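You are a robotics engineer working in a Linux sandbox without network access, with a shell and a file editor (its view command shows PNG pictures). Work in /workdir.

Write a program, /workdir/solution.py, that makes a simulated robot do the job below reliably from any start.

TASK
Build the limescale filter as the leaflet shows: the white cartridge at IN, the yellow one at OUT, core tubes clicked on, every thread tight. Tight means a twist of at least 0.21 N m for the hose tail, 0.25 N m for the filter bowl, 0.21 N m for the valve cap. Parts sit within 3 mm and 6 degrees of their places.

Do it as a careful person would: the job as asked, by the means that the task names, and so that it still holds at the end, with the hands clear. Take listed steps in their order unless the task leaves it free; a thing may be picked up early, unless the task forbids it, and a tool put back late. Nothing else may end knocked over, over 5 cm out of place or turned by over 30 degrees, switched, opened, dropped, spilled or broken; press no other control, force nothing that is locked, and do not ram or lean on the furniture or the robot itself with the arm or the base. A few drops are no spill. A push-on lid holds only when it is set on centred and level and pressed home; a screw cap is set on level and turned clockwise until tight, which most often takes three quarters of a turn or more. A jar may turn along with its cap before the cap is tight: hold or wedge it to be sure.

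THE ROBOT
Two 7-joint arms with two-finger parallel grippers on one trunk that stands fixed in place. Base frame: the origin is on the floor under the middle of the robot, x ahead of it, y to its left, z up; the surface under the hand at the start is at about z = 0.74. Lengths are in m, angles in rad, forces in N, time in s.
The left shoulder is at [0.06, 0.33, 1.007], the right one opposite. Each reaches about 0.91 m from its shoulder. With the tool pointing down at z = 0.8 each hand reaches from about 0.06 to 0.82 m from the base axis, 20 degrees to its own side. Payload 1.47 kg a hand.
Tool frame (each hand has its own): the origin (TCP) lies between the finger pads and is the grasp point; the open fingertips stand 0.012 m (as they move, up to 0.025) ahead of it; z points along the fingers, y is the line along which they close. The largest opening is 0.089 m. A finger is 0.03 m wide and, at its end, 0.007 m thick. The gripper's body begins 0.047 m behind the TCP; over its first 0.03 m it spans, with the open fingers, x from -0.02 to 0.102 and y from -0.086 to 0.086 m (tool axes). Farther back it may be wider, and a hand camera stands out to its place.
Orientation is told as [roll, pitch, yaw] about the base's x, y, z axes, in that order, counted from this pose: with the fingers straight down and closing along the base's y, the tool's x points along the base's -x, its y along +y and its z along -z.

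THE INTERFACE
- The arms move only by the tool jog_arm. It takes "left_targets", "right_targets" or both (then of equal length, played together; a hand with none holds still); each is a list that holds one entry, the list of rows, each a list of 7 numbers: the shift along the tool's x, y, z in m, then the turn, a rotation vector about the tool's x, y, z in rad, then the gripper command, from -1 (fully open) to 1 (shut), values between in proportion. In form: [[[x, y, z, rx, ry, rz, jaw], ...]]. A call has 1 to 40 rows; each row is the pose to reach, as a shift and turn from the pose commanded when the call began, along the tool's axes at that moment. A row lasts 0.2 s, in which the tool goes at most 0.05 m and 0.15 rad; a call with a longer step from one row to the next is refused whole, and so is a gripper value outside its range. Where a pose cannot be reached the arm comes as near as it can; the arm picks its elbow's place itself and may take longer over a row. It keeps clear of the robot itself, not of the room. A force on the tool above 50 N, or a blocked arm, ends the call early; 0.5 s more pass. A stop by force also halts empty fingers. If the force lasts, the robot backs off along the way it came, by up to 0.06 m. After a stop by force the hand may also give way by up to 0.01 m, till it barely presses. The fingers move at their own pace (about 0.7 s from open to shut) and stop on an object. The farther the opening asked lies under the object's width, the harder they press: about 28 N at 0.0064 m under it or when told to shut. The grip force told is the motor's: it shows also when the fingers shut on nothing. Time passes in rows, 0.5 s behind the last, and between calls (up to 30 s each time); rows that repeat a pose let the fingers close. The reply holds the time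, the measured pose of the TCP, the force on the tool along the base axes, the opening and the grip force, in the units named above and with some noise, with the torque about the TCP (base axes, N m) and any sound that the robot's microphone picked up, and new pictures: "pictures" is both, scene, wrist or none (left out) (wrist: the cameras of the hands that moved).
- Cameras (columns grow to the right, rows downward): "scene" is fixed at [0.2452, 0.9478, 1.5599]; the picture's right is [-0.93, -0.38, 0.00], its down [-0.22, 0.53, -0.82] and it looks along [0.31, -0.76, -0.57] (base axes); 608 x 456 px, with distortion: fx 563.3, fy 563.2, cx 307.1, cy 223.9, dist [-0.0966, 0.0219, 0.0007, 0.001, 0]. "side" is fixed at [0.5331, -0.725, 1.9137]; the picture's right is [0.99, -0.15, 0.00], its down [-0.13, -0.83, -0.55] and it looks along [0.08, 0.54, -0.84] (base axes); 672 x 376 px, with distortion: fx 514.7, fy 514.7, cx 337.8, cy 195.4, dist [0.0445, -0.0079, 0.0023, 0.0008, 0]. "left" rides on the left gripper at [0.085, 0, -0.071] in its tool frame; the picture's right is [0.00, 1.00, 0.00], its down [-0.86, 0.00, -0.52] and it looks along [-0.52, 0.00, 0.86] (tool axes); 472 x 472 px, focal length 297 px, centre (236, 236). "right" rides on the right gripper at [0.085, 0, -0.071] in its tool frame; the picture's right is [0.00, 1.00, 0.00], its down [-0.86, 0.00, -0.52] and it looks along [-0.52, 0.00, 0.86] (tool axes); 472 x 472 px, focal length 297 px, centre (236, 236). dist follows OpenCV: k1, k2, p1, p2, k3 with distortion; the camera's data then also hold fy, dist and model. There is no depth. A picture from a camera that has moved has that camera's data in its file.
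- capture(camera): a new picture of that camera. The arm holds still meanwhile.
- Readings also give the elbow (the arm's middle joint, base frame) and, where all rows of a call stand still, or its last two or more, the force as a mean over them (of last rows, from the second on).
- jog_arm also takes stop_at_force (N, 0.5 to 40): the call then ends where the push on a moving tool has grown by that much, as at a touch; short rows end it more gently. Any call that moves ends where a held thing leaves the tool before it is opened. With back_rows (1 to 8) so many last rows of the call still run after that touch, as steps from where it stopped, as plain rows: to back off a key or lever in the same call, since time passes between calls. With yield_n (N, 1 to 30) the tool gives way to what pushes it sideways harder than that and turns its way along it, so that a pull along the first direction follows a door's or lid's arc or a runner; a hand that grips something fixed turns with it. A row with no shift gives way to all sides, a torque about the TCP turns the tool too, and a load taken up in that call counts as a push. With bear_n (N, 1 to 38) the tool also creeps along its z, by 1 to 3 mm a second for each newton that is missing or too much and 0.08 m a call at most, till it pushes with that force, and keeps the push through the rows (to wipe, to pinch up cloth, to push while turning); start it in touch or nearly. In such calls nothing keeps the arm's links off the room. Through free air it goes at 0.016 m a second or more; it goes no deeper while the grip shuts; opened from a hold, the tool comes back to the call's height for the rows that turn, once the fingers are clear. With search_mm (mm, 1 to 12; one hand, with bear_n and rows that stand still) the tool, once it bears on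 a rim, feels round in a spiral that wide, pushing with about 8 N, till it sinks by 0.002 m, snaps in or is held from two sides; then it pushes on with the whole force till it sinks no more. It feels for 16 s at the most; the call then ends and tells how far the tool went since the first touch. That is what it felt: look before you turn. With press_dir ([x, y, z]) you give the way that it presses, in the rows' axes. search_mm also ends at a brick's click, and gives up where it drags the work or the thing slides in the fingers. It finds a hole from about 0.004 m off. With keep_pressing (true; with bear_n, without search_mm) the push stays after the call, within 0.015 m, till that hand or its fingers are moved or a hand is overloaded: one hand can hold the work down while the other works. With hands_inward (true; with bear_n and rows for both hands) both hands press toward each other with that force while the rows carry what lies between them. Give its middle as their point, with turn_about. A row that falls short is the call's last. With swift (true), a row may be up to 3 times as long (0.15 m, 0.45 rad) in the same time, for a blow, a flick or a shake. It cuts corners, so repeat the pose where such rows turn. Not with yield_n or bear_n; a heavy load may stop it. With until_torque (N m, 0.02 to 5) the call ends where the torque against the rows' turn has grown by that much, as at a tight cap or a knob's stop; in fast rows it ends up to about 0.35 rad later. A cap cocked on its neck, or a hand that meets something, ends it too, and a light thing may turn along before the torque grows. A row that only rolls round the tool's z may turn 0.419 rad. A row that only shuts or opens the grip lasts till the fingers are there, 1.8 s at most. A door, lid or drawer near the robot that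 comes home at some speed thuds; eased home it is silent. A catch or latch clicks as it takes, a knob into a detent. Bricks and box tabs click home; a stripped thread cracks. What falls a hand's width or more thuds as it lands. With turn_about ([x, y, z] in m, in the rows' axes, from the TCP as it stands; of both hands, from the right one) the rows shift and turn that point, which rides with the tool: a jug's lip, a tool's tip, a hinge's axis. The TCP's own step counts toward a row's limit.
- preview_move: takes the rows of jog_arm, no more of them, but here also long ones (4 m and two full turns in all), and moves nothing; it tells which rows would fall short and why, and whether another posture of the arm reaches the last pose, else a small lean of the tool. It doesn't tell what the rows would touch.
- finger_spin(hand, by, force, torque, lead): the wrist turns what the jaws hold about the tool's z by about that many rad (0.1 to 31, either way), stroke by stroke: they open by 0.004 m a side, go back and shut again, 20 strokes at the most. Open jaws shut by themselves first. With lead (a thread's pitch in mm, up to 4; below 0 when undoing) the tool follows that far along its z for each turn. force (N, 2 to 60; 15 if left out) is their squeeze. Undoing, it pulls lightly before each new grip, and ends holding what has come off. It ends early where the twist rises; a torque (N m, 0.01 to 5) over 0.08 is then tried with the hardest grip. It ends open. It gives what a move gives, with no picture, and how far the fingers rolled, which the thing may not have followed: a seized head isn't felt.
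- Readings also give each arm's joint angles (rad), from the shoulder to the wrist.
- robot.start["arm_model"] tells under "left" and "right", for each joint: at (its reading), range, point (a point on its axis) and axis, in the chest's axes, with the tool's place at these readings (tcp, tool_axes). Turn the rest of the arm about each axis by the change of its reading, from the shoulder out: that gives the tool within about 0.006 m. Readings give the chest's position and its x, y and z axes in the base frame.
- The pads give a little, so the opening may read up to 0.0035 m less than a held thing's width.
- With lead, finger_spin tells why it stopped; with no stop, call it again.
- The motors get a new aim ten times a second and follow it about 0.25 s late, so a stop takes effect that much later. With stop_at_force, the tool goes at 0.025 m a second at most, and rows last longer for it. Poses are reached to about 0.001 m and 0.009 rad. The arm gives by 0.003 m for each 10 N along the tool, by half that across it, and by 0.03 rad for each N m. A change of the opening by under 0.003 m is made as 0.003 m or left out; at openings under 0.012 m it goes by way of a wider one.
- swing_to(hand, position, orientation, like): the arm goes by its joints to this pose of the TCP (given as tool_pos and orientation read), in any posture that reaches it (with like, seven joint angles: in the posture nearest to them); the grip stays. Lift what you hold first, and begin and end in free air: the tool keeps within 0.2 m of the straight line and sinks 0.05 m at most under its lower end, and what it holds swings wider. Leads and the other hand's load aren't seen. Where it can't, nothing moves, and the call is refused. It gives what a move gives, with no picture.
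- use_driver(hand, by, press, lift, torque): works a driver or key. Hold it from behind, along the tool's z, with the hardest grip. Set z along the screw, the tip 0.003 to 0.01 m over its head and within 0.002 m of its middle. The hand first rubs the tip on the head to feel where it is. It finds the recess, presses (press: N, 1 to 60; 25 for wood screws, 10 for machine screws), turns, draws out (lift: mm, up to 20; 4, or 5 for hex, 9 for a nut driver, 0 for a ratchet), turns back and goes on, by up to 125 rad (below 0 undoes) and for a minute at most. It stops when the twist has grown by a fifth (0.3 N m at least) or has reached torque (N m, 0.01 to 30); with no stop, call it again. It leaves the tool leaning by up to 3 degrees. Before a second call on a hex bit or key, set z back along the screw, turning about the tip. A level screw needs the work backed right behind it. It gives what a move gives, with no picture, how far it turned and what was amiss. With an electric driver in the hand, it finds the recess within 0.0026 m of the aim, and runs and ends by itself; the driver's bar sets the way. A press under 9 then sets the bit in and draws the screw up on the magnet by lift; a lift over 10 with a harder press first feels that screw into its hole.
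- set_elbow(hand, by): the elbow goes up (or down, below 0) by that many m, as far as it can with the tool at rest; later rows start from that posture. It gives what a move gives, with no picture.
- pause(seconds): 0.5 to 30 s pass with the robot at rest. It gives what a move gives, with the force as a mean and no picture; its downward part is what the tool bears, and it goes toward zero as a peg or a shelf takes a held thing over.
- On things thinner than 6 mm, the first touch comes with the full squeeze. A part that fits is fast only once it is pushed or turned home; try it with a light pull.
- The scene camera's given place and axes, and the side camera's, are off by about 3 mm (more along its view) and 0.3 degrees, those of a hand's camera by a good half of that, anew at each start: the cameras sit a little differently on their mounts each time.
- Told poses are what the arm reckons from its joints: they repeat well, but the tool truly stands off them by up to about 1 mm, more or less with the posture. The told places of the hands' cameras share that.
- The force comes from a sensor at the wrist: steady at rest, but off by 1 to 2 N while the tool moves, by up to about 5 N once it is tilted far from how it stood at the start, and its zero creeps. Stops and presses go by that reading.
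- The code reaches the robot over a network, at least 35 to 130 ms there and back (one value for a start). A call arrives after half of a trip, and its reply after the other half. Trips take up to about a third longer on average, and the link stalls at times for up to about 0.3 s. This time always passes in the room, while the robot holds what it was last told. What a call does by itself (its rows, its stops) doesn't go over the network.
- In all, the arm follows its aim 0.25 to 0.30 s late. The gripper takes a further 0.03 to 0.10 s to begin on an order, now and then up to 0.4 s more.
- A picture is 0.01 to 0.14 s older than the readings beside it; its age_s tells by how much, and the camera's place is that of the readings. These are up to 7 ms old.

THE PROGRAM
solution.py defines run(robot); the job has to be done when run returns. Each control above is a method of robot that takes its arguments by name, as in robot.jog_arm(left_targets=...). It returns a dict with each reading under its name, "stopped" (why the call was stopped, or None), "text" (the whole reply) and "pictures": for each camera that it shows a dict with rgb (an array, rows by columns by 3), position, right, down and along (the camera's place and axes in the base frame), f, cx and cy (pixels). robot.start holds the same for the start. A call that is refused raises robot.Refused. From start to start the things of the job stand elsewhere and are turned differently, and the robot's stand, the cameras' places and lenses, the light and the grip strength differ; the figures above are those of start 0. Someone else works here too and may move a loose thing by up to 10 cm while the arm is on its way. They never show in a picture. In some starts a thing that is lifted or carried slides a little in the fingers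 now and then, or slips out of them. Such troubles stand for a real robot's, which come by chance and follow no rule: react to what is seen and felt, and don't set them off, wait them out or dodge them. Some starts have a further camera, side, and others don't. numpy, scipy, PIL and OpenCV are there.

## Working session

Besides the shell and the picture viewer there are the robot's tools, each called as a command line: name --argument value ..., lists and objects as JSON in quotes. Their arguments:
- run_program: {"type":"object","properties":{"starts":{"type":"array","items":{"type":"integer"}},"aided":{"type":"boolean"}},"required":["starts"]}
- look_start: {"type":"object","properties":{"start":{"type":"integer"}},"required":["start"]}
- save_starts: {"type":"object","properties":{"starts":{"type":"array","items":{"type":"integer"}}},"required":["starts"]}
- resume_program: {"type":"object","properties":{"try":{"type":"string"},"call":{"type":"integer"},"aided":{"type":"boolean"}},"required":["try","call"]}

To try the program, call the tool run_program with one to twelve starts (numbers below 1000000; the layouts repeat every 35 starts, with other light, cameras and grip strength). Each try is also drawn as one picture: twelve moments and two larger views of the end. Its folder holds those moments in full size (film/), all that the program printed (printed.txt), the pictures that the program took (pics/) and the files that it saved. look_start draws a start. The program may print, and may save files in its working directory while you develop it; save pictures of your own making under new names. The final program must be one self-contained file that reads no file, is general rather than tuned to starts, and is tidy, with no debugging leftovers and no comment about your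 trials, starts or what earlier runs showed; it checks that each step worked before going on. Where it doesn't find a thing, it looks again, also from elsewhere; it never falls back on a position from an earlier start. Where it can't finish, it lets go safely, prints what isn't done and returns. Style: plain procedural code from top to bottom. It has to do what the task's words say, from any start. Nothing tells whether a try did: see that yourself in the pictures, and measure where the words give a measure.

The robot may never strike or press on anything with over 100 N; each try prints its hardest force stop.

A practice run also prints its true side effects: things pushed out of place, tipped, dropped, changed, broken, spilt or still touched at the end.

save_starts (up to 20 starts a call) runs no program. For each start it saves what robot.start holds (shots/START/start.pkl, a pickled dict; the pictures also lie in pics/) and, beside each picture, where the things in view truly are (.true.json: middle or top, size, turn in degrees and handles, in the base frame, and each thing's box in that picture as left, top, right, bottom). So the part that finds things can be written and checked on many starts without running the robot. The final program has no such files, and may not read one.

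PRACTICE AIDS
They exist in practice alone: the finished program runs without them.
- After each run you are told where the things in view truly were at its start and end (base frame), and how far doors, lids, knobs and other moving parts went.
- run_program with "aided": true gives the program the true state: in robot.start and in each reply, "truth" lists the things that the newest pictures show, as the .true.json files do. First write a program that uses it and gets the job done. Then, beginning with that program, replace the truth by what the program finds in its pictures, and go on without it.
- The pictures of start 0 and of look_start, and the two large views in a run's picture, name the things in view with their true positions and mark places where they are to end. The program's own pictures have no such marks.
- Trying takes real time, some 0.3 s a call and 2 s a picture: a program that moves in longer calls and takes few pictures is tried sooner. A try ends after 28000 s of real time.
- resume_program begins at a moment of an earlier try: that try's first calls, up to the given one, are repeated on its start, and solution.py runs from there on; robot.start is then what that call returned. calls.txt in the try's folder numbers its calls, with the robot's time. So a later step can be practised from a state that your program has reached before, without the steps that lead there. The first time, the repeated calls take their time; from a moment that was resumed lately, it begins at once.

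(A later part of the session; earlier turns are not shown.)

```bash
cd /workdir; cat src/c_move.py src/d_plan.py
```

```text
# ---------------------------------------------------------------- moving the arms


def command(name, **arguments):
    try:
        now.reply = getattr(now.robot, name)(**arguments)
    except now.robot.Refused as refusal:
        raise Trouble(f'{name} was refused: {refusal}') from refusal
    return now.reply


def reading(hand, name):
    return np.array(now.reply[f'{hand}_{name}'], float)


def pose(hand):
    """The TCP's place and the tool's axes."""
    return reading(hand, 'tool_pos'), Rotation.from_euler('xyz', reading(hand, 'orientation')).as_matrix() @ FINGERS_DOWN


def shoulder(hand):
    return np.array([0.06, 0.33 * SIDE[hand], 1.007])


def bearing(hand, point):
    """The direction from the shoulder to the point, seen from above."""
    offset = point - shoulder(hand)
    return np.arctan2(offset[..., 1], offset[..., 0])


def tool_axes(yaw, lean=(0, 0)):
    """The tool with its fingers down, turned by yaw and then leant about a level axis."""
    return turn([*lean, 0]) @ turn(yaw * UP) @ FINGERS_DOWN


def yaw_and_lean(axes):
    lean = unit(np.cross(axes[:, 2], UP)) * tilt_of(-axes[:, 2])
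    level = turn(-lean) @ axes @ FINGERS_DOWN
    return np.arctan2(level[1, 0], level[0, 0]), lean[:2]


def winding(hand, point, yaw):
    """How far the last joint is wound from its stop, where the camera faces the shoulder."""
    return (SIDE[hand] * (yaw - bearing(hand, point))) % (2 * np.pi)


def wound(hand, point, amount):
    """The upright tool at this point with its last joint wound by that much."""
    return np.array(point, float), tool_axes(bearing(hand, np.array(point)) + SIDE[hand] * amount)


def wrist(hand, points, axes):
    """Where the forearm ends when the TCP is at these points."""
    flange = points - 0.247 * axes[:, 2]
    back = (shoulder(hand) - flange) * [1, 1, 0]
    return flange + 0.076 * unit(back - (back @ axes[:, 2])[..., None] * axes[:, 2])


def spare_reach(hand, points, axes=FINGERS_DOWN):
    return 0.649 - np.linalg.norm(wrist(hand, points, axes) - shoulder(hand), axis=-1)


def rows_for(hand, poses):
    """The poses as shifts and turns from the tool's present pose, with the gripper's command."""
    point, axes = pose(hand)
    jaw = float(np.clip(1 - 2 * now.opening[hand] / WIDEST, -1, 1))
    return [[*map(float, axes.T @ (to_point - point)), *map(float, Rotation.from_matrix(axes.T @ to_axes).as_rotvec()), jaw]
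            for to_point, to_axes in poses]


def jog(rows, **options):
    """Plays each hand's rows; tells whether the call was stopped early."""
    stopped = command('jog_arm', **{f'{hand}_targets': [rows[hand]] for hand in rows}, **options)['stopped']
    if stopped and 'left the tool' in stopped:
        raise Trouble('the part slipped out of the fingers')
    return bool(stopped)


def between(start, goal, step=0.04, angle=0.125):
    """Poses on the straight line to the goal, a row apart."""
    rotation = Rotation.from_matrix(goal[1] @ start[1].T).as_rotvec()
    count = int(max(np.linalg.norm(goal[0] - start[0]) / step, np.linalg.norm(rotation) / angle)) + 1
    return [(start[0] + share * (goal[0] - start[0]), turn(share * rotation) @ start[1])
            for share in np.arange(1, count + 1) / count]


def follow(paths):
    """Takes each hand along its poses through free air."""
    for first in range(0, max(map(len, paths.values())), 22):
        last = min(first + 22, max(map(len, paths.values())))
        pieces = {hand: [path[min(row, len(path) - 1)] for row in range(first, last)] for hand, path in paths.items()}
        if jog({hand: rows_for(hand, piece) for hand, piece in pieces.items()}):
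            raise Trouble(f'the arm was stopped: {now.reply["stopped"]}')
        for hand, piece in pieces.items():
            if np.abs(rows_for(hand, piece[-1:])[0][:6] / np.repeat([0.006, 0.04], 3)).max() > 1:
                raise Trouble(f'the {hand} hand did not get where it was sent')


def shift(hand, offset, step=0.04):
    point, axes = pose(hand)
    follow({hand: between((point, axes), (point + offset, axes), step)})


def nudge(hand, error, tolerance):
    """Shifts the hand until the offset that error() gives is small on the level."""
    for _ in range(6):
        if np.linalg.norm(error() * [1, 1, 0.4]) > tolerance:
            shift(hand, error())


def feel(hand, offset, force):
    """Moves slowly by the offset; tells whether something stopped the hand."""
    point, axes = pose(hand)
    step = max(0.003, np.linalg.norm(offset) / 20)
    return jog({hand: rows_for(hand, between((point, axes), (point + offset, axes), step))}, stop_at_force=force)


def stay(hand, rows, **options):
    return jog({hand: rows_for(hand, [pose(hand)] * rows)}, **options)


def set_opening(hand, opening):
    """Moves the fingers; returns the gap that they come to."""
    now.opening[hand] = min(opening, WIDEST)
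    stay(hand, 2)
    return float(reading(hand, 'finger_gap'))


def look(hand):
    picture = now.robot.capture(camera=hand)['pictures'][hand]
    return make_view(hand, picture, *pose(hand), float(reading(hand, 'finger_gap')))


# ---------------------------------------------------------------- keeping clear


@cache
def hand_points(gap):
    """Points of the hand in the tool frame and the room that each needs under it; the fingertips come first."""
    tip, pad, wide = tip_length(max(gap - 0.016, 0.018)), gap / 2, [-0.0145, 0, 0.0145]
    finger = np.vstack([box(wide, [pad, pad + 0.007], [tip]), box([-0.009, 0.009], [pad + 0.014], [tip - 0.010])])
    link = np.vstack([box(wide[::2], [pad, pad + 0.014], [tip - 0.022]), box(wide, [pad, pad + 0.021], [tip - 0.038]),
                      box(wide[::2], [pad + 0.031], [-0.040]), box(wide, [max(pad + 0.042, 0.062)], [-0.060])])
    sides = np.linspace(-0.053, 0.053, 6)
    body = [box([-0.022, 0, 0.022], sides, [-0.047]), box([-0.031, 0.031], sides, [-0.1]),
            box([-0.0375, 0.0375], sides, [-0.125, -0.15]), box([-0.058, -0.04], [-0.025, 0, 0.025], [-0.075, -0.115]),
            box([0.072, 0.088, 0.104], [-0.016, 0, 0.016], [-0.06]), box([0.106], [-0.016, 0.016], [-0.078, -0.095])]
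    body += [np.column_stack([0.042 * spokes(10), np.full(10, -back)]) for back in (0.18, 0.21, 0.24, 0.27, 0.3)]
    points = np.vstack([finger, finger * [1, -1, 1], link, link * [1, -1, 1], *body])
    return points, np.where(np.arange(len(points)) < 2 * len(finger), 0.0012, 0.005)


def seated(kind, socket, head=None):
    """The part as it sits when it is fitted."""
    spot = spot_of(socket, now.head if head is None else head)
    return new_part(kind, spot + (FITTING[kind].seat + LENGTH[kind] / 2) * UP)


def surroundings(but=None):
    """The solids of the head and of all parts except one."""
    parts = [part for part in now.loose if part is not but] + [seated(*step) for step in now.fitted]
    return head_solids(now.head) + solids_of(parts)


def height_map(but=None):
    """How high things rise over each cell of the grid."""
    heights = (now.floor + now.clutter).astype(np.float32)
    for solid in surroundings(but):
        top = np.zeros(GRID, np.float32)
        fill_grid(top, solid, float(solid[:, 2].max()))
        heights = np.maximum(heights, top)
    return heights


def clearance(heights, hand, points, axes, gap, load=None):
    """For the tool at each of these points: the least height of hand, wrist and load over what is below."""
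    local, room = hand_points(round(gap, 3))
    if load is not None:
        local, room = np.vstack([local, load]), np.append(room, np.zeros(len(load)))
    body = points[..., None, :] + local @ axes.T
    joint = wrist(hand, points, axes)[..., None, :]
    forearm = joint + unit(shoulder(hand) - joint) * np.linspace(-0.03, 0.12, 6)[:, None]
    forearm = np.concatenate([forearm + offset for offset in box([-0.025, 0.025], [-0.025, 0.025], [-0.045])], axis=-2)
    return np.minimum((body[..., 2] - room - heights[cells_of(body)]).min(axis=-1),
                      (forearm[..., 2] - heights[cells_of(forearm)]).min(axis=-1))


def way(hand, start, goal):
    """Poses up, across and down to the goal, no higher than needed, without winding the wrist past its stop."""
    (yaw, lean), (goal_yaw, goal_lean) = yaw_and_lean(start[1]), yaw_and_lean(goal[1])
    amount = winding(hand, start[0], yaw)
    amount += 2 * np.pi * np.round((reading(hand, 'joint angles')[6] + np.pi - amount) / (2 * np.pi))
    yaw, goal_yaw = (bearing(hand, point) + SIDE[hand] * value
                     for point, value in ((start[0], amount), (goal[0], winding(hand, goal[0], goal_yaw))))
    count = int(max(np.linalg.norm(goal[0] - start[0]) / 0.038,
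                    np.hypot(goal_yaw - yaw, np.linalg.norm(goal_lean - lean)) / 0.115)) + 1
    poses = [(start[0] + share * (goal[0] - start[0]),
              tool_axes(yaw + share * (goal_yaw - yaw), lean + share * (goal_lean - lean)))
             for share in np.linspace(0, 1, 4 * count + 1)]
    heights = cv2.dilate(height_map(), disc(0.012))
    load = None if now.held[hand] is None else rims(now.held[hand]).reshape(-1, 3)
    gaps = float(reading(hand, 'finger_gap')), now.opening[hand] if load is None else 0.02
    needed = np.array([point[2] + max(0, 0.012 - min(clearance(heights, hand, point, axes, gap, load) for gap in gaps))
                       for point, axes in poses])
    if load is None and np.linalg.norm((goal[0] - start[0])[:2]) > 0.04:  # above any part, wherever it may stand by now
        needed = np.maximum(needed, [min(0.865, point[2] + 3 * spare_reach(hand, point, axes)) for point, axes in poses])
    needed = ndimage.maximum_filter1d(needed, 9, mode='nearest')[::4]
    needed = np.minimum(np.maximum.accumulate(needed), np.maximum.accumulate(needed[::-1])[::-1])
    corners = [start] + [(np.append(point[:2], z), axes) for (point, axes), z in zip(poses[::4], needed)] + [goal]
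    return [step for before, after in zip(corners, corners[1:]) for step in between(before, after, 0.045, 0.14)
            if np.abs(after[0] - before[0]).max() + np.abs(after[1] - before[1]).max() > 1e-4] or [goal]


def parking(hand):
    return wound(hand, [0.32, 0.47 * SIDE[hand], 1.0], 1.0)


def make_way_for(hand):
    """Parks the other hand at its side."""
    for other in set(SIDE) - {hand}:
        if np.linalg.norm(pose(other)[0] - parking(other)[0]) > 0.02:
            follow({other: way(other, pose(other), parking(other))})


def travel(hand, goal):
    make_way_for(hand)
    follow({hand: way(hand, pose(hand), goal)})


def reachable(hand, goals):
    """Asks the arm whether it gets to the first pose by the usual way, and from there to the others."""
    path = way(hand, pose(hand), goals[0])
    poses = path[::-(len(path) // 14 + 1)][::-1] + goals[1:]
    make_way_for(hand)
    try:
        answer = now.robot.preview_move(**{f'{hand}_targets': [rows_for(hand, poses)]})
    except now.robot.Refused:
        return False
    return 'fall short' not in answer['text']


# ---------------------------------------------------------------- choosing grips and places


def grip_width(kind):
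    return 0.0108 if kind == 'gasket' else 2 * FITTING[kind].grip[0]


def open_width(kind):
    return grip_width(kind) + (0.012 if kind == 'gasket' else 0.016)


def up_in_tool(slant):
    """A direction in the tool frame that slants from the fingers' line toward the camera."""
    return np.array([np.sin(slant), 0, -np.cos(slant)])


def ways_down(part):
    """How a part held like this (tool frame) can be set down, the best first.

    Each is a merit, the tool's slant, and how far the hand then stays above the part's lowest point.
    """
    slant = np.arctan2(part.axis[0], -part.axis[2])
    local, room = hand_points(round(open_width(part.kind), 3))
    options = [(3 - 4 * left, slant - np.sign(slant) * left)
               for left in np.arange(0, min(FITTING[part.kind].rights_itself, abs(slant)) + 1e-6, 0.07)]
    options.append((0, slant - np.copysign(np.pi / 2, slant)))
    return [(merit - 0.3 * abs(lean), lean,
             (local @ up_in_tool(lean) - room).min() - (rims(part) @ up_in_tool(lean)).min())
            for merit, lean in options if -1.06 < -lean < 1.06]


@cache
def holds(kind, straight):
    """Ways to hold a part, by its slant in the fingers: its axis, its middles (tool frame) and their merits."""
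    tip = tip_length(grip_width(kind))
    usual = np.array([0, 0, tip + FITTING[kind].tips - LENGTH[kind] / 2])
    if kind == 'gasket':
        return [(-UP, usual + box([0], [-0.0226, 0.0226], [0]), np.full(2, 3.0))]
    if straight:
        return [(-UP, usual[None], np.array([3.0]))]
    _, low, high = FITTING[kind].grip
    found = []
    for slant in np.radians(np.arange(-172.5, 180.1, 7.5)):
        axis, middles = up_in_tool(slant), box(np.arange(-0.04, 0.0401, 0.0015), [0], np.arange(-0.05, 0.04, 0.0015) + tip)
        spine = middles[:, None] + (np.linspace(low, high, 31)[:, None] - LENGTH[kind] / 2) * axis
        on_pad = (np.abs(spine[..., 0]) < 0.0135) & (spine[..., 2] < tip - 0.001) & (spine[..., 2] > tip - 0.033)
        contact = on_pad.mean(axis=1) * (high - low)
        centred = new_part(kind, [0, 0, 0], axis)
        merits = np.full(len(middles), -np.inf)
        for merit, lean, room in ways_down(centred):
            merits = np.maximum(merits, np.where(room - middles @ up_in_tool(lean) > 0.0005, merit, -np.inf))
        depth = np.minimum(tip - spine[..., 2], 0.0145 - np.abs(spine[..., 0])).max(axis=1)
        merits += 1.5 * ramp(contact / min(high - low, 0.022), 0, 0.8) + ramp(depth, 0, 0.007) - 8 * np.linalg.norm(middles - [0, 0, tip - 0.012], axis=1)
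        good = (contact > min(0.3 * (high - low), 0.012)) & (middles[:, 2] + rims(centred)[..., 2].min() > -0.03)
        good &= np.isfinite(merits)
        if good.any():
            order = np.flatnonzero(good)[np.argsort(-merits[good])]
            found.append((axis, middles[order], merits[order]))
    return found


def ease_of(hand, points, axes, gap, maps, lift):
    """How well the hand does at these points for room, reach and winding: 0 at best, minus infinity if not at all."""
    tight, roomy = maps
    reach = np.minimum(spare_reach(hand, points, axes), spare_reach(hand, points + lift * UP, axes))
    amount = np.abs(winding(hand, points, yaw_and_lean(axes)[0]) - np.pi)
    possible = (clearance(tight, hand, points, axes, gap) > 0) & (reach > 0.003) & (amount < 2.55)
    crowding = sum(clearance(heights, hand, points, axes, gap) < 0 for heights in roomy)
    return np.where(possible, -0.4 * crowding - ramp(reach, 0.03, 0) - 0.6 * ramp(amount, 2.0, 2.6)
                    - ramp(reach, 0.3, 0.45), -np.inf)


def clearance_maps(but=None):
    """Height maps widened by the least margin, and by more comfortable ones."""
    heights = height_map(but)
    return cv2.dilate(heights, disc(0.002)), [cv2.dilate(heights, disc(margin)) for margin in (0.006, 0.012, 0.02)]


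def approach(part, axes):
    """The offset from a grip to where the fingers are clear above the part, square to their closing line."""
    heading = unit(UP - axes[2, 1] * axes[:, 1])
    return heading * (np.ptp(rims(part) @ heading) * 0.65 + 0.025)


def grips(part, hands, straight):
    """Ways for these hands to take the part, the best first: merit, hand, pose, and the part in the tool frame."""
    maps, gap, found = clearance_maps(part), open_width(part.kind), []
    if part.kind == 'gasket':
        maps = maps[0] - 0.001, [heights - 0.001 for heights in maps[1]]
    tips = hand_points(round(gap, 3))[0][:16]
    closings = spokes(32) @ across(part.axis)
    for (axis, middles, merits), closing in product(holds(part.kind, straight), closings[np.abs(closings[:, 2]) < 0.6]):
        axes = (np.column_stack([part.axis, closing, np.cross(part.axis, closing)])
                @ np.array([axis, [0, 1, 0], np.cross(axis, [0, 1, 0])]))
        lean = tilt_of(-axes[:, 2])
        if lean > 1.06:
            continue
        points = part.middle - middles @ axes.T
        ends = points[:, None] + tips @ axes.T
        free = np.flatnonzero((ends[..., 2] - maps[0][cells_of(ends)]).min(axis=1) > 0.0012)
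        chosen = free[np.unique(np.geomspace(1, len(free), 10).astype(int)) - 1] if len(free) else free
        for hand in hands if len(chosen) else ():
            back = approach(part, axes)
            merit = merits[chosen] + ease_of(hand, points[chosen], axes, gap, maps, back[2] + 0.025)
            for share in 0.3, 0.6, 1:
                merit[clearance(maps[0], hand, points[chosen] + share * back, axes, gap) < 0] = -np.inf
            best = merit.argmax()
            sight = np.linspace(part.middle, points[chosen[best]] + back + axes @ CAMERA, 16)[2:]
            hidden = (sight[:, 2] < maps[0][cells_of(sight)]).any()
            if np.isfinite(merit[best]):
                found.append((merit[best] - 0.5 * lean - 2 * abs(closing[2]) - 1.5 * hidden, hand, (points[chosen[best]], axes),
                              new_part(part.kind, middles[chosen[best]], axis)))
    return sorted(found, key=lambda grip: -grip[0])


def hands_for(kind, socket, head):
    """The hands that reach the socket with this part from straight above."""
    return [hand for hand in SIDE if reach_to(hand, kind, socket, head) > 0]


def reach_to(hand, kind, socket, head):
    fitting = FITTING[kind]
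    return spare_reach(hand, spot_of(socket, head) + (max(fitting.gates[0], 0.82) + fitting.tips + 0.04) * UP)


def places(hand, users):
    """Where and how the held part can be set down on the bare table for one of the users, the best first."""
    held, maps = now.held[hand], clearance_maps()
    _, lean, _ = max(ways_down(held), key=lambda option: option[0] + 1000 * min(option[2], 0))
    up = up_in_tool(lean)
    standing = up @ held.axis > 0.7
    room = ndimage.distance_transform_edt((now.bare > 0) & (maps[0] < TABLE + 0.001)) * CELL
    room = room[::8, ::8] - (RADIUS[held.kind] if standing else np.hypot(RADIUS[held.kind], LENGTH[held.kind] / 2))
    spots = CORNER + 8 * CELL * np.argwhere(room > 0.012)
    spots = np.column_stack([spots, np.full(len(spots), TABLE + held.middle @ up - (rims(held) @ up).min())])
    above = spots + 0.12 * UP
    merits = (2 * ramp(room[room > 0.012], 0.01, 0.055) - 2 * ramp(spots[:, 0], 0.40, 0.32)
              + 0.5 * (np.minimum(*[spare_reach(user, above) for user in SIDE]) > 0.02)
              + 5 * (np.max([spare_reach(user, above) for user in users], axis=0) > 0.02)
              - np.linalg.norm(spots - pose(hand)[0], axis=1))
    found = []
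    for yaw in np.arange(16) * np.pi / 8:
        axes = tool_axes(yaw) @ turn([0, lean, 0])
        points = spots - axes @ held.middle
        merit = merits + ease_of(hand, points + 0.001 * UP, axes, open_width(held.kind), maps, 0.06)
        if not standing:  # across the arm's line it is easiest to take up again
            merit -= 1.5 * np.abs(unit(spots - shoulder(hand)) @ axes @ held.axis)
        found += [(merit[best], (points[best], axes)) for best in np.argsort(-merit)[:2] if np.isfinite(merit[best])]
    return [goal for _, goal in sorted(found, key=lambda place: -place[0])]


def poses_over(hand, kind, socket):
    """Poses of the hand that hold the part straight in its seat, the best first."""
    held, part, maps = now.held[hand], seated(kind, socket), clearance_maps()
    if kind == 'gasket':
        part.middle[2] = SOCKET[socket][4] + 0.005
    found = []
    for yaw in np.arange(32) * np.pi / 16:
        axes = tool_axes(yaw)
        point = part.middle - axes @ held.middle
        lift = max(FITTING[kind].gates[0] - foot_of(part)[2], 0) + 0.02
        merit = ease_of(hand, point + 0.001 * UP, axes, grip_width(kind) + 0.01, maps, lift)
        roll = abs(winding(hand, point, yaw) - np.pi - reading(hand, 'joint angles')[6])
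        found += [(merit - 0.05 * roll, (point, axes))] * bool(np.isfinite(merit))
    return [goal for _, goal in sorted(found, key=lambda place: -place[0])]
```

```bash
cd /workdir; cat src/e_look.py dev/devtools.py dev/build.sh dev/ed.py
```

```text
# ---------------------------------------------------------------- knowing where things are


def sweep(offset):
    """Pictures of the whole table, taken by both hands at once."""
    views = []
    for x, y in (0.45, 0.125), (0.45, 0.365), (0.68, 0.365), (0.66, 0.125):
        follow({hand: way(hand, pose(hand), wound(hand, [x - offset, 0.05 + SIDE[hand] * y, 1.0], 0.3 + 12 * offset))
                for hand in SIDE})
        views += [look(hand) for hand in SIDE]
    return views


def views_around(hand, place, height):
    """Pictures of the place from three sides."""
    offset = place[:2] - shoulder(hand)[:2]
    spot = np.append(shoulder(hand)[:2] + offset * min(1, 0.675 / np.linalg.norm(offset)), height)
    views = []
    for amount in (0.4, 1.9, 3.4)[::1 if reading(hand, 'joint angles')[6] < -1 else -1]:
        travel(hand, wound(hand, spot, amount))
        views.append(look(hand))
    return views


def nearest_hand(place):
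    return min(SIDE, key=lambda hand: np.linalg.norm(place[:2] - shoulder(hand)[:2]))


def find_head(offset):
    """Finds the head and fits each hand's camera on it; returns the pictures taken."""
    views = sweep(offset)
    head = search_head(views)
    if head is None:
        raise Trouble('the head is not in view')
    for hand in SIDE:
        views += views_around(hand, head, 0.93 if not now.fitted else 0.96)
        hide(views, solids_of(seated(*step, head) for step in now.fitted if step[0] != 'gasket'))
        head, share = fit_mount(head, [view for view in views if view.hand == hand])
        log('mount', hand, head.round(4), round(share, 2), (now.mount_error[hand] * 1000).round(1))  #D
        if share < 0.4:
            raise Trouble('the head is not where it seemed to be')
    now.head, now.head_known = head, True
    return views


def missing_kinds():
    """The parts that are neither fitted, nor held, nor known to stand anywhere."""
    kinds = [kind for kind, socket in STEPS if (kind, socket) not in now.fitted]
    for part in now.loose + [held for held in now.held.values() if held]:
        kinds.remove(part.kind)
    return kinds


def add_parts(views, sure):
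    known = now.loose + now.phantoms + [seated(*step) for step in now.fitted]
    found = search_parts(missing_kinds(), views, known, sure)
    now.loose += found
    log('found', ' '.join(describe(part) for part in found), 'missing', missing_kinds())  #D


def survey():
    """Finds the head, the parts and the free table."""
    now.loose, now.sweeps = [], now.sweeps + 1
    views = find_head(0.03 * ((now.sweeps - 1) % 3))
    map_ground(views[:8], [])
    add_parts(views, sure=False)
    map_ground(views[:8], surroundings())


def find_missing():
    """Looks for lost parts: around the place where one was last seen, then all over the table."""
    views = []
    if missing_kinds() and now.lost_at is not None:
        views = views_around(nearest_hand(now.lost_at), now.lost_at, 0.97)
        add_parts(views, sure=True)
    now.lost_at = None
    if missing_kinds():
        now.sweeps += 1
        add_parts(views + sweep(0.03 * (now.sweeps % 3)), sure=False)


def forget(part, why):
    now.loose = [other for other in now.loose if other is not part]
    now.lost_at = part.middle
    raise Trouble(f'the {part.kind} {why}')


def check_neighbours(view, place, but=None):
    """Makes sure that the parts near the place still are where they were."""
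    for part in now.loose:
        if part is not but and np.linalg.norm((part.middle - place)[:2]) < 0.13:
            hide([view], surroundings(part))
            value, share = likeness(scan([part], [view], 6)[0], [view])
            log('   near', part.kind, round(value, 2), round(share, 2)) if value < 0.35 and share > 0.5 else None  #D
            if share > 0.7 and value < 0.12:
                forget(part, 'has been moved')
    hide([view], [])


def see_again(part, view):
    """Corrects the part's pose from a close picture; tells whether it has hardly changed."""
    seen, merit = sharpen(scan([part], [view], 8)[0], [view])
    if merit < 0.7:
        seen, merit = max((seen, merit), best_pose(part.kind, part.middle, [view], 16), key=lambda guess: guess[1])
    log('   again', describe(part), '->', describe(seen), round(merit, 2)); overlay(view, [part, seen])  #D
    if merit < 0.45:
        forget(part, 'is not where it was')
    same = np.linalg.norm(seen.middle - part.middle) < 0.005 and seen.axis @ part.axis > 0.985
    part.middle, part.axis = seen.middle, seen.axis
    return same


def see_head(view, socket):
    """Corrects the head's place from a close picture, most exactly at this socket."""
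    parts = now.loose + [seated(*step) for step in now.fitted if step[0] != 'gasket']
    hide([view], solids_of(parts) + (solids_of([held_part(view.hand)]) if now.held[view.hand] else []))
    head, share = fit_head(now.head, [view], 0.002, (5, 4, 3, 2, 1.5))
    if share < 0.45:
        head, share = max((head, share), fit_head(now.head, [view], 0.006, (16, 12, 8, 6, 4, 3, 2, 1.5)),
                          key=lambda guess: guess[1])
    before = now.head  #D
    if share < 0.25:
        now.head_known = False
        log('   head share', share); overlay(view, [], head)  #D
        raise Trouble('the head is not where it was')
    now.head = fit_head(head, [view], 0.001, (2, 1.5), socket)[0]
    log('   head', round(share, 2), mm(spot_of(socket, head) - spot_of(socket, before)), mm(spot_of(socket, now.head) - spot_of(socket, head)), 'yaw %.4f' % now.head[2])  #D
    overlay(view, [held_part(view.hand)] if now.held[view.hand] else [], now.head)  #D


def held_part(hand):
    """The part in the hand, in the base frame."""
    (point, axes), held = pose(hand), now.held[hand]
    return new_part(held.kind, point + axes @ held.middle, axes @ held.axis)


def hold_as(hand, part):
    point, axes = pose(hand)
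    now.held[hand] = new_part(part.kind, (part.middle - point) @ axes, part.axis @ axes)


def see_held(view, shift_spread, tilt_spread):
    """Corrects the held part's place in the fingers; the spreads are along and about the tool's axes."""
    view.free[:-22] = 1
    part = held_part(view.hand)
    seen, share = fit_part(part, [view], shift_spread, tilt_spread, frame=pose(view.hand)[1])
    before = now.held[view.hand]  #D
    hold_as(view.hand, seen)
    log('   held', mm(now.held[view.hand].middle), mm(now.held[view.hand].middle - before.middle), now.held[view.hand].axis.round(3), round(share, 2))  #D
    return share


def see_slide(view):
    """Follows the held part if it has slid or turned in the fingers."""
    view.free[:-22] = 1
    part, axes = held_part(view.hand), pose(view.hand)[1]
    guesses = [fit_part(new_part(part.kind, part.middle - slide * UP, part.axis), [view], [0.0002, 0.0005, 0.002],
                        [0.003, 0.03, 0.003], frame=axes) for slide in np.arange(0, 0.013, 0.003)]
    merits = [share + likeness(seen, [view])[0] - 0.1 * (index > 0) for index, (seen, share) in enumerate(guesses)]
    seen = guesses[int(np.argmax(merits))][0]
    log('   slide', mm((seen.middle - part.middle) @ axes), (seen.axis @ axes).round(3), np.round(merits, 2))  #D
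    if np.linalg.norm(seen.middle - part.middle) > 0.0012 or seen.axis @ part.axis < np.cos(0.04):
        hold_as(view.hand, seen)


def shows_seated(view, kind, socket):
    """Whether the picture shows the part in its seat."""
    view.free = view.clear.astype(np.float32)
    part = seated(kind, socket)
    seen, share = fit_part(part, [view], [0.0005, 0.0005, 0.002], [0.005] * 3)
    log('   seated', kind, mm(seen.middle - part.middle), round(share, 2), np.round(likeness(seen, [view]), 2)); overlay(view, [seen])  #D
    return True



# ================================================================ dev only
import os, pickle, json, time, traceback
from PIL import Image
DEV = SimpleNamespace(calls=0, troubles=0, n=0, t0=time.time())
def mm(v): return np.round(np.asarray(v, float) * 1000, 1)
def log(*a):
    with open('log.txt', 'a') as f: print(f'[{DEV.calls} {now.reply["clock"]:.0f}s]', *a, file=f)
def extra(r):
    return ' | '.join(l for l in r['text'].split('\n') if not l.startswith(('clock', 'left_', 'right_', 'chest', 'truth', 'left joints allow', 'right joints allow')))[:260]
def describe(p):
    t = np.degrees(tilt_of(p.axis))
    return f"{p.kind[:3]}({p.middle[0]*1000:.1f},{p.middle[1]*1000:.1f},{p.middle[2]*1000:.1f}" + (f" t{t:.0f} y{np.degrees(np.arctan2(p.axis[1], p.axis[0])):.0f}" if t > 2 else '') + (f" m{p.value:.2f}" if hasattr(p, 'value') else '') + ')'
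def overlay(view, parts, head=None):
    os.makedirs('ov', exist_ok=True); z = 2
    im = cv2.resize((255 * (np.clip(view.image, 0, 255) / 255) ** 0.8).astype(np.uint8), None, fx=z, fy=z, interpolation=cv2.INTER_CUBIC)
    sets = [part_outline(p, view) for p in parts] + ([head_outline(head, view)] if head is not None else [])
    for (q, _, w), col in zip(sets[::-1], [(255, 0, 255), (0, 255, 255), (255, 255, 0)]):
        for a in q[(w > 0) & is_free(view, q)]: cv2.circle(im, tuple(((a + 0.25) * z * 16).round().astype(int)), 14, col, -1, cv2.LINE_AA, 4)
    DEV.n += 1; Image.fromarray(im[::-1, ::-1]).save(f'ov/{DEV.calls:04d}_{DEV.n % 10}.jpg', quality=88)
def state():
    s = {k: v for k, v in vars(now).items() if k not in ('robot', 'candidates')}
    s['reply'] = {k: v for k, v in now.reply.items() if k != 'pictures'}
    return s
def dump():
    os.makedirs('st', exist_ok=True); import gzip
    pickle.dump(state(), gzip.open(f'st/{DEV.calls:04d}.pkl', 'wb', 1))
class Stop(BaseException): pass
def count_trouble():
    DEV.troubles += 1
    if DEV.troubles >= OPT.get('troubles', 99): raise Stop()
class Counted:
    def __init__(s, robot): s.r = robot; s.Refused = robot.Refused; s.start = robot.start
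    def __getattr__(s, name):
        def call(**kw):
            if name == 'capture':
                os.makedirs('lk', exist_ok=True)
                pickle.dump({k: v for k, v in state().items() if k not in ('floor', 'clutter', 'bare', 'area')}, open(f'lk/{DEV.calls + 1:04d}.pkl', 'wb'))
            DEV.calls += 1
            try: r = getattr(s.r, name)(**kw)
            except s.Refused as e:
                DEV.calls -= 1; log('REFUSED', name, e); raise
            if name == 'preview_move':
                if 'fall short' in r['text']: log('   preview', r['text'][:200])
            elif 'heard' in r.get('text', '') or (r.get('stopped') and 'as much as was asked' not in r['stopped'] and name == 'jog_arm'): log('   NOTE', extra(r))
            if r.get('clock', 0) > OPT.get('until', 1e9) or time.time() - DEV.t0 > OPT.get('real', 1e9): raise Stop()
            return r
        return call
OPT = json.load(open('/workdir/dev/options.json'))
def begin_dev():
    now.robot = Counted(now.robot); start = os.getcwd().split('start')[-1]
    if now.reply['clock'] > 0:
        import gzip
        s = pickle.load(gzip.open(OPT['state'])); DEV.calls = int(OPT['state'].split('/')[-1][:4]); s.pop('reply'); vars(now).update(s)
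    if 'steps' in OPT: DEV.last = OPT['steps']
_run, _fit = run, fit
def fit(kind, socket):
    if len(now.fitted) >= OPT.get('steps', 99): raise Stop()
    return _fit(kind, socket)
def run(robot):
    try: _run(robot)
    except Stop: log('STOPPED by dev limit')
    except Exception: log(traceback.format_exc()); raise
    log('END real %.0f' % (time.time() - DEV.t0))
# dev/build.sh [final]
cd /workdir
if [ "$1" = final ]; then cat src/*.py | grep -v '#D$' > solution.py; else cat src/*.py dev/devtools.py > solution.py; fi
python3 -c "import ast;ast.parse(open('/workdir/solution.py').read())" && wc -l solution.py
python3 -m pyflakes solution.py 2>/dev/null
import os; os.chdir('/workdir')
A,B,C,D,E,F=['src/'+f for f in ('a_head.py','b_see.py','c_move.py','d_plan.py','e_look.py','f_job.py')]
def sub(f,a,b):
    s=open(f).read(); assert s.count(a)==1,(f,s.count(a),a); open(f,'w').write(s.replace(a,b))
def put(f,name,text):
    """replace the top-level function `name`"""
    import re
    s=open(f).read(); m=re.search(r'^def '+name+r'\(.*?(?=\n\n\n|\Z)',s,re.S|re.M); assert m,name
    tail='\n' if m.end()==len(s) else ''
    open(f,'w').write(s[:m.start()]+text.strip('\n')+tail+s[m.end():])
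```

```bash
cd /workdir; cat src/f_job.py
```

```text
# ---------------------------------------------------------------- taking and putting down


def upright(part):
    return tilt_of(part.axis) < 0.06


def best_grip(part, hands, straight):
    """The best grip that the arm can reach, or None."""
    options = grips(part, hands, straight)
    if part.kind in EITHER_WAY_UP and tilt_of(part.axis) > 0.7:
        part.axis = -part.axis
        options = sorted(options + grips(part, hands, straight), key=lambda grip: -grip[0])
    for merit, hand, (point, axes), held in options[:8]:
        if reachable(hand, [(point + approach(part, axes), axes), (point, axes)]):
            part.axis = axes @ held.axis
            log('grip', describe(part), hand, 'merit %.2f' % merit, mm(point), np.round(np.hstack(yaw_and_lean(axes)), 2), mm(held.middle), held.axis.round(2))  #D
            return hand, (point, axes), held
    return None


def take(part, hands, straight):
    """Takes the part with one of these hands; returns that hand, or None if none has a way."""
    for _ in range(3):
        grip = best_grip(part, hands, straight)
        if grip is None:
            return None
        hand, (point, axes), held = grip
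        now.opening[hand] = open_width(part.kind)
        travel(hand, (point + approach(part, axes), axes))
        view = look(hand)
        check_neighbours(view, part.middle, part)
        if see_again(part, view):
            break
    else:
        forget(part, 'does not keep its place')
    swing = np.cross(axes @ held.axis, part.axis)
    axes = axes if straight else turn(swing * (1 if abs(part.axis[2]) > 0.7 else UP)) @ axes
    point, back = part.middle - axes @ held.middle, approach(part, axes)
    follow({hand: between(pose(hand), (point + back, axes))})
    if feel(hand, point - pose(hand)[0], 5) and np.linalg.norm(point - pose(hand)[0]) > 0.002:
        shift(hand, back)
        forget(part, 'was met too early')
    nudge(hand, lambda: point - pose(hand)[0], 0.0007)
    gap = set_opening(hand, 0)
    log('   closed', gap, mm((pose(hand)[0] - point) @ axes))  #D
    if abs(gap + 0.001 - grip_width(part.kind)) > 0.004:
        set_opening(hand, open_width(part.kind))
        shift(hand, back)
        now.phantoms += [part] * (gap < 0.003)
        forget(part, 'was not between the fingers')
    now.loose = [other for other in now.loose if other is not part]
    hold_as(hand, part)
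    now.held[hand].middle[1] = held.middle[1]
    see_held(look(hand), [0.0015, 0.001, 0.0001 if straight else 0.001], [0.002, 0.002 if straight else 0.05, 0.002])
    shift(hand, back)
    return hand


def release(hand, opening):
    """Takes the push off the part and lets go of it."""
    feel(hand, 0.001 * UP, 1.5)
    now.held[hand] = None
    set_opening(hand, opening)


def put_down(hand, users):
    """Sets the held part on the bare table, upright if it can, in reach of one of the users."""
    goal = next(((point, axes) for point, axes in places(hand, users)[:8]
                 if reachable(hand, [(point + 0.02 * UP, axes), (point, axes)])), None)
    if goal is None:
        raise Trouble(f'there is no room for the {now.held[hand].kind}')
    log('put', mm(goal[0]), np.round(np.hstack(yaw_and_lean(goal[1])), 2))  #D
    travel(hand, (goal[0] + 0.02 * UP, goal[1]))
    touched = feel(hand, -0.028 * UP, 3)
    log('   touched', touched, mm(pose(hand)[0] - goal[0]))  #D
    part = held_part(hand)
    release(hand, open_width(part.kind))
    part = resting(part.kind, foot_of(part), UP) if part.axis[2] > 0.7 else part
    now.loose.append(part)
    shift(hand, approach(part, goal[1]))
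    see_again(part, look(hand))


def move_to_table(part, users):
    """Stands the part up on the bare table; a neighbour that is in the way goes there first."""
    neighbours = sorted(now.loose, key=lambda other: np.linalg.norm(other.middle - part.middle))
    for candidate in neighbours[:4]:
        hand = upright(candidate) and take(candidate, list(SIDE), True) or take(candidate, list(SIDE), False)
        if hand:
            return put_down(hand, users if candidate is part else list(SIDE))
    forget(part, 'cannot be reached')


def fetch(kind, socket):
    """Gets a part of this kind straight into a hand that reaches the socket; returns that hand."""
    users = hands_for(kind, socket, now.head)
    if not users:
        raise Trouble(f'the {socket} is out of reach')
    side = np.sign(spot_of(socket, now.head)[1] - now.head[1])
    for _ in range(6):
        part = max((part for part in now.loose if part.kind == kind), key=lambda part: side * part.middle[1], default=None)
        if part is None:
            raise Trouble(f'no {kind} was found')
        hand = upright(part) and take(part, users, True)
        if hand:
            return hand
        move_to_table(part, users)
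    raise Trouble(f'the {kind} could not be stood up')


# ---------------------------------------------------------------- getting ready


def stand_bowls_up():
    """A lying bowl rolls at the least touch of the mat."""
    for _ in range(6):
        lying = [part for part in now.loose if part.kind == 'bowl' and not upright(part)]
        if not lying:
            return
        move_to_table(lying[0], list(SIDE))


def least_reach(head):
    return min(max(reach_to(hand, kind, socket, head) for hand in SIDE)
               for kind, socket in STEPS if (kind, socket) not in now.fitted)


def in_the_way(offset):
    """The parts that the head would meet if it were shifted by this offset."""
    swept = np.zeros(GRID, np.uint8)
    fill_grid(swept, np.vstack([head_solids(now.head)[0], head_solids(now.head + offset)[0]]), 1)
    swept = cv2.dilate(swept, disc(0.006))
    return [part for part in now.loose if swept[cells_of(rims(part))].any()]


def neck_grips(offset):
    """Ways to take the head by a neck and pull it by the offset, the best first."""
    maps, found = clearance_maps(), []
    for hand, socket, amount, lean in product(SIDE, ('IN neck', 'OUT neck'), np.arange(1, 12) * np.pi / 6, (0, 0.12, 0.24)):
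        spot = spot_of(socket, now.head) + (BLOCK + 0.0035 + 0.0145 * lean) * UP
        axes = wound(hand, spot, amount)[1]
        axes = axes @ turn([0, lean * np.sign(axes[:, 0] @ (spot - shoulder(hand))), 0])
        point = spot - axes[:, 2] * tip_length(2 * SOCKET[socket][2])
        merit = ease_of(hand, point, axes, 2 * SOCKET[socket][2] + 0.014, maps, 0.05) - 3 * lean
        found += [(merit, hand, socket, (point, axes))] * bool(np.isfinite(merit))
    return [grip[1:] for grip in sorted(found, key=lambda grip: -grip[0])]


def pull_head(offset):
    """Slides the head over the mat by one of its necks."""
    grip = next(((hand, socket, (point, axes)) for hand, socket, (point, axes) in neck_grips(offset)[:8]
                 if reachable(hand, [(point + 0.04 * UP, axes), (point, axes)])), None)
    if grip is None:
        raise Trouble('the head is out of reach')
    hand, socket, (point, axes) = grip
    width, point = 2 * SOCKET[socket][2], point - spot_of(socket, now.head)
    now.opening[hand] = width + 0.014
    travel(hand, (spot_of(socket, now.head) + point + 0.04 * UP, axes))
    view = look(hand)
    check_neighbours(view, now.head)
    see_head(view, socket)
    shift(hand, spot_of(socket, now.head) + point + 0.025 * UP - pose(hand)[0])
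    if not feel(hand, -0.025 * UP, 5) and abs(set_opening(hand, 0) + 0.001 - width) < 0.004:
        start = pose(hand)[0]
        feel(hand, offset, 12)
        log('pulled', mm(offset), mm(pose(hand)[0] - start), now.reply['stopped'], reading(hand, 'contact_force'))  #D
        now.head = now.head + (pose(hand)[0] - start) * [1, 1, 0]
    set_opening(hand, width + 0.014)
    shift(hand, 0.05 * UP)
    see_head(look(hand), socket)


def bring_head_near():
    """Pulls the head a few centimetres nearer if a socket is beyond the straight reach of both hands."""
    origin = now.head * [1, 1, 0] - now.pulled
    for _ in range(5):
        if least_reach(now.head) > (0.002 if now.pulled.any() else 0.006):
            return
        goals = [origin + offset for offset in box(np.arange(-0.045, 0, 0.003), np.arange(-0.03, 0.031, 0.003), [0])
                 if np.linalg.norm(offset) < 0.046]
        offsets = sorted((goal - now.head * [1, 1, 0] for goal in goals),
                         key=lambda offset: 0.05 * np.linalg.norm(offset) - min(least_reach(now.head + offset), 0.012))
        offset = min(offsets[:12], key=lambda offset: len(in_the_way(offset)))
        if in_the_way(offset):
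            move_to_table(in_the_way(offset)[0], list(SIDE))
        else:
            pull_head(offset)
            now.pulled = now.head * [1, 1, 0] - origin


# ---------------------------------------------------------------- fitting a part


def foot_height(hand):
    return foot_of(held_part(hand))[2]


def off_by(hand, socket, height):
    """From the held part's foot to this height over the socket."""
    return spot_of(socket, now.head) + height * UP - foot_of(held_part(hand))


def lower(hand, socket, gate, stop):
    """Lines the held part up just over a rim and lowers it; tells whether it went in."""
    nudge(hand, lambda: off_by(hand, socket, gate + 0.0035), 0.0003)
    before = off_by(hand, socket, gate)  #D
    feel(hand, off_by(hand, socket, stop - 0.003), 4)
    log('   lower', 'gate', gate, mm(before), mm(off_by(hand, socket, stop)), bool(now.reply['stopped']), reading(hand, 'contact_force'), reading(hand, 'torque'))  #D
    return foot_height(hand) < stop + 0.0017


def enter(hand, socket, gate, stop):
    """Gets the held part past a rim: by sight, by sight from where it met the rim, then by feel."""
    if lower(hand, socket, gate, stop):
        return
    for sideways in 0.0007, -0.0007:
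        shift(hand, 0.004 * UP)
        see_head(look(hand), socket)
        now.held[hand].middle[0] += sideways
        if lower(hand, socket, gate, stop):
            return
        now.held[hand].middle[0] -= sideways
    stay(hand, 2, bear_n=8, search_mm=3)
    log('   search', extra(now.reply), mm(off_by(hand, socket, stop)))  #D
    feel(hand, 0.001 * UP, 1.5)
    feel(hand, min(stop - 0.003 - foot_height(hand), -0.001) * UP, 4)
    if foot_height(hand) > stop + 0.0017:
        raise Trouble(f'the {now.held[hand].kind} does not go on at the {socket}')


def set_on(hand, kind, socket):
    """Carries the held part over the socket and lowers it until it rests there."""
    fitting = FITTING[kind]
    rise = (fitting.gates[0] + 0.012 - fitting.seat) * UP if kind != 'gasket' else 0.009 * UP
    goal = next(((point + rise, axes) for point, axes in poses_over(hand, kind, socket)[:8]
                 if reachable(hand, [(point + rise, axes), (point, axes)])), None)
    if goal is None:
        raise Trouble(f'the {hand} hand has no way to the {socket}')
    travel(hand, goal)
    view = look(hand)
    see_slide(view)
    if tilt_of(held_part(hand).axis) > (0.06 if kind != 'gasket' else 0.3):
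        raise Trouble(f'the {kind} has turned in the fingers')
    see_head(view, socket)
    for gate, stop in zip(fitting.gates, [gate + 0.0065 for gate in fitting.gates[1:]] + [fitting.stop]):
        if gate != fitting.gates[0]:
            see_head(look(hand), socket)
        enter(hand, socket, gate, stop)


def click_on(hand):
    """Presses the tube onto its pin, and tries it with a light pull if no click was heard."""
    for force in 20, 26:
        stay(hand, 8, bear_n=force)
        clicked = 'snap' in now.reply['text'] or 'click' in now.reply['text']
        log('   press', force, extra(now.reply), mm(foot_height(hand) - BLOCK))  #D
        feel(hand, 0.003 * UP, 1.5)
        if clicked or feel(hand, 0.008 * UP, 4):
            return
        feel(hand, -0.012 * UP, 4)
    raise Trouble('the tube does not click on')


def press_gasket(hand, socket):
    """Pushes the gasket down its neck with a finger on either side."""
    opening = 2 * SOCKET[socket][2] + 0.0034
    tips = tip_length(opening)
    shift(hand, (0.822 + tips - pose(hand)[0][2]) * UP)
    now.opening[hand] = opening
    nudge(hand, lambda: spot_of(socket, now.head) + (0.814 + tips) * UP - pose(hand)[0], 0.0005)
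    feel(hand, -0.033 * UP, 4)
    height = pose(hand)[0][2] - tips
    log('   gasket tips', mm(height), reading(hand, 'finger_gap'), now.reply['stopped'] is not None)  #D
    return abs(height - BLOCK - LENGTH['gasket']) < 0.002


def twist(hand):
    """The torque against a clockwise turn, as the mean of two readings."""
    first = reading(hand, 'torque')[2]
    command('pause', seconds=0.5)
    return (first + reading(hand, 'torque')[2]) / 2


def centre_on(hand, kind, socket, foot, amount=None):
    """Puts the open hand upright around a screwed part whose foot is at this height."""
    point = spot_of(socket, now.head) + (foot + FITTING[kind].tips + tip_length(grip_width(kind))) * UP
    yaw = yaw_and_lean(pose(hand)[1])[0]
    roll = 0 if amount is None else SIDE[hand] * (amount - np.pi - reading(hand, 'joint angles')[6])
    count = int(abs(roll) / 0.13) + 1
    follow({hand: [(point, tool_axes(yaw + roll * (row + 1) / count)) for row in range(count)]})
    nudge(hand, lambda: point - pose(hand)[0], 0.0004)


def tighten(hand, kind):
    """Turns on in small steps until the thread is tight, pressing so that the head stays put."""
    enough = 1.4 * THREAD[kind][1]
    set_opening(hand, 0)
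    stay(hand, 4, bear_n=10)
    zero, turned, felt = now.idle_twist, 0.0, 0.0
    trace = []  #D
    while felt < enough and turned < 1.0:
        step = 0.08 if felt < enough - 0.17 else 0.025
        jog({hand: [[0, 0, 0, 0, 0, step, 1]]})
        turned, felt = turned + step, twist(hand) - zero
        trace.append('%.2f:%.2f' % (turned, felt))  #D
    log('   tighten', 'zero %.3f' % zero, *trace, reading(hand, 'contact_force'), 'z', mm(pose(hand)[0][2]))  #D
    feel(hand, 0.003 * UP, 1.5)
    set_opening(hand, grip_width(kind) + 0.01)
    return felt >= enough


def screw_on(hand, kind, socket):
    """Runs the thread down and tightens it."""
    fitting, pitch = FITTING[kind], THREAD[kind][0]
    centre_on(hand, kind, socket, fitting.stop)
    now.idle_twist = twist(hand)
    for _ in range(3):
        answer = command('finger_spin', hand=hand, by=27, force=15, torque=0.12, lead=pitch)
        log('   spin', extra(answer), 'z', mm(pose(hand)[0] - spot_of(socket, now.head)), reading(hand, 'finger_gap'), reading(hand, 'joint angles')[6])  #D
        now.opening[hand] = grip_width(kind) + 0.01
        room = np.pi + SIDE[hand] * reading(hand, 'joint angles')[6]
        centre_on(hand, kind, socket, fitting.seat, None if room > 1.6 else np.pi - SIDE[hand] * 1.2)
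        if tighten(hand, kind):
            return
    raise Trouble(f'the {kind} at the {socket} does not come tight')


def fit(kind, socket):
    """One step of the leaflet."""
    hand = fetch(kind, socket)
    set_on(hand, kind, socket)
    if kind == 'tube':
        click_on(hand)
    release(hand, grip_width(kind) + 0.01)
    if kind == 'gasket':
        press_gasket(hand, socket)
    if kind in THREAD:
        screw_on(hand, kind, socket)
    top = max(FITTING[kind].seat + LENGTH[kind], SOCKET[socket][4])
    shift(hand, (top + 0.04 - pose(hand)[0][2]) * UP)
    now.fitted.append((kind, socket))
    view = look(hand)
    see_head(view, socket)
    shows_seated(view, kind, socket)


# ---------------------------------------------------------------- the job


def clear_hands():
    """Lifts both hands clear, and sets down what one of them still holds."""
    for hand in SIDE:
        point, axes = pose(hand)
        if now.held[hand] and abs(reading(hand, 'finger_gap') - grip_width(now.held[hand].kind)) > 0.005:
            now.lost_at, now.held[hand] = point, None
        if point[2] < 0.9:
            jog({hand: rows_for(hand, between((point, axes), (point + min(0.9 - point[2], 0.08) * UP, axes)))})
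        if now.held[hand]:
            put_down(hand, list(SIDE))


def persist(action, *arguments):
    """Does the action; after a trouble it clears up, looks again and starts the action anew."""
    for attempt in range(6):
        try:
            if attempt and action is not survey:
                clear_hands()
                find_missing() if now.head_known else survey()
            log('=====', action.__name__, *arguments); dump()  #D
            return action(*arguments)
        except Trouble as trouble:
            print(f'Trouble: {trouble}.')
            log('TROUBLE', trouble); count_trouble()  #D
    raise Trouble('the same step went wrong again and again')


def let_go():
    """Leaves both hands empty and at their sides."""
    for _ in range(3):
        try:
            clear_hands()
            for hand in SIDE:
                make_way_for(hand)
            return
        except Trouble as trouble:
            print(f'Trouble: {trouble}.')


def run(robot):
    vars(now).update(
        robot=robot, reply=robot.start, opening=dict.fromkeys(SIDE, WIDEST), held=dict.fromkeys(SIDE),
        mount_error={hand: np.zeros(6) for hand in SIDE}, balance={hand: np.ones(3, np.float32) for hand in SIDE},
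        floor=np.full(GRID, TABLE), clutter=np.full(GRID, 0.14), head=np.zeros(3), head_known=False,
        pulled=np.zeros(3), loose=[], fitted=[], phantoms=[], lost_at=None, sweeps=0)
    begin_dev()  #D
    try:
        persist(survey) if not now.head_known else None
        if missing_kinds():
            persist(find_missing)
        persist(stand_bowls_up)
        persist(bring_head_near)
        for step in STEPS:
            persist(fit, *step) if step not in now.fitted else None
    except Trouble as trouble:
        print(f'Stopped: {trouble}.')
    let_go()
    undone = [f'{kind} at the {socket}' for kind, socket in STEPS if (kind, socket) not in now.fitted]
    print(f'Not done: {", ".join(undone)}.' if undone else 'The filter is built.')
```

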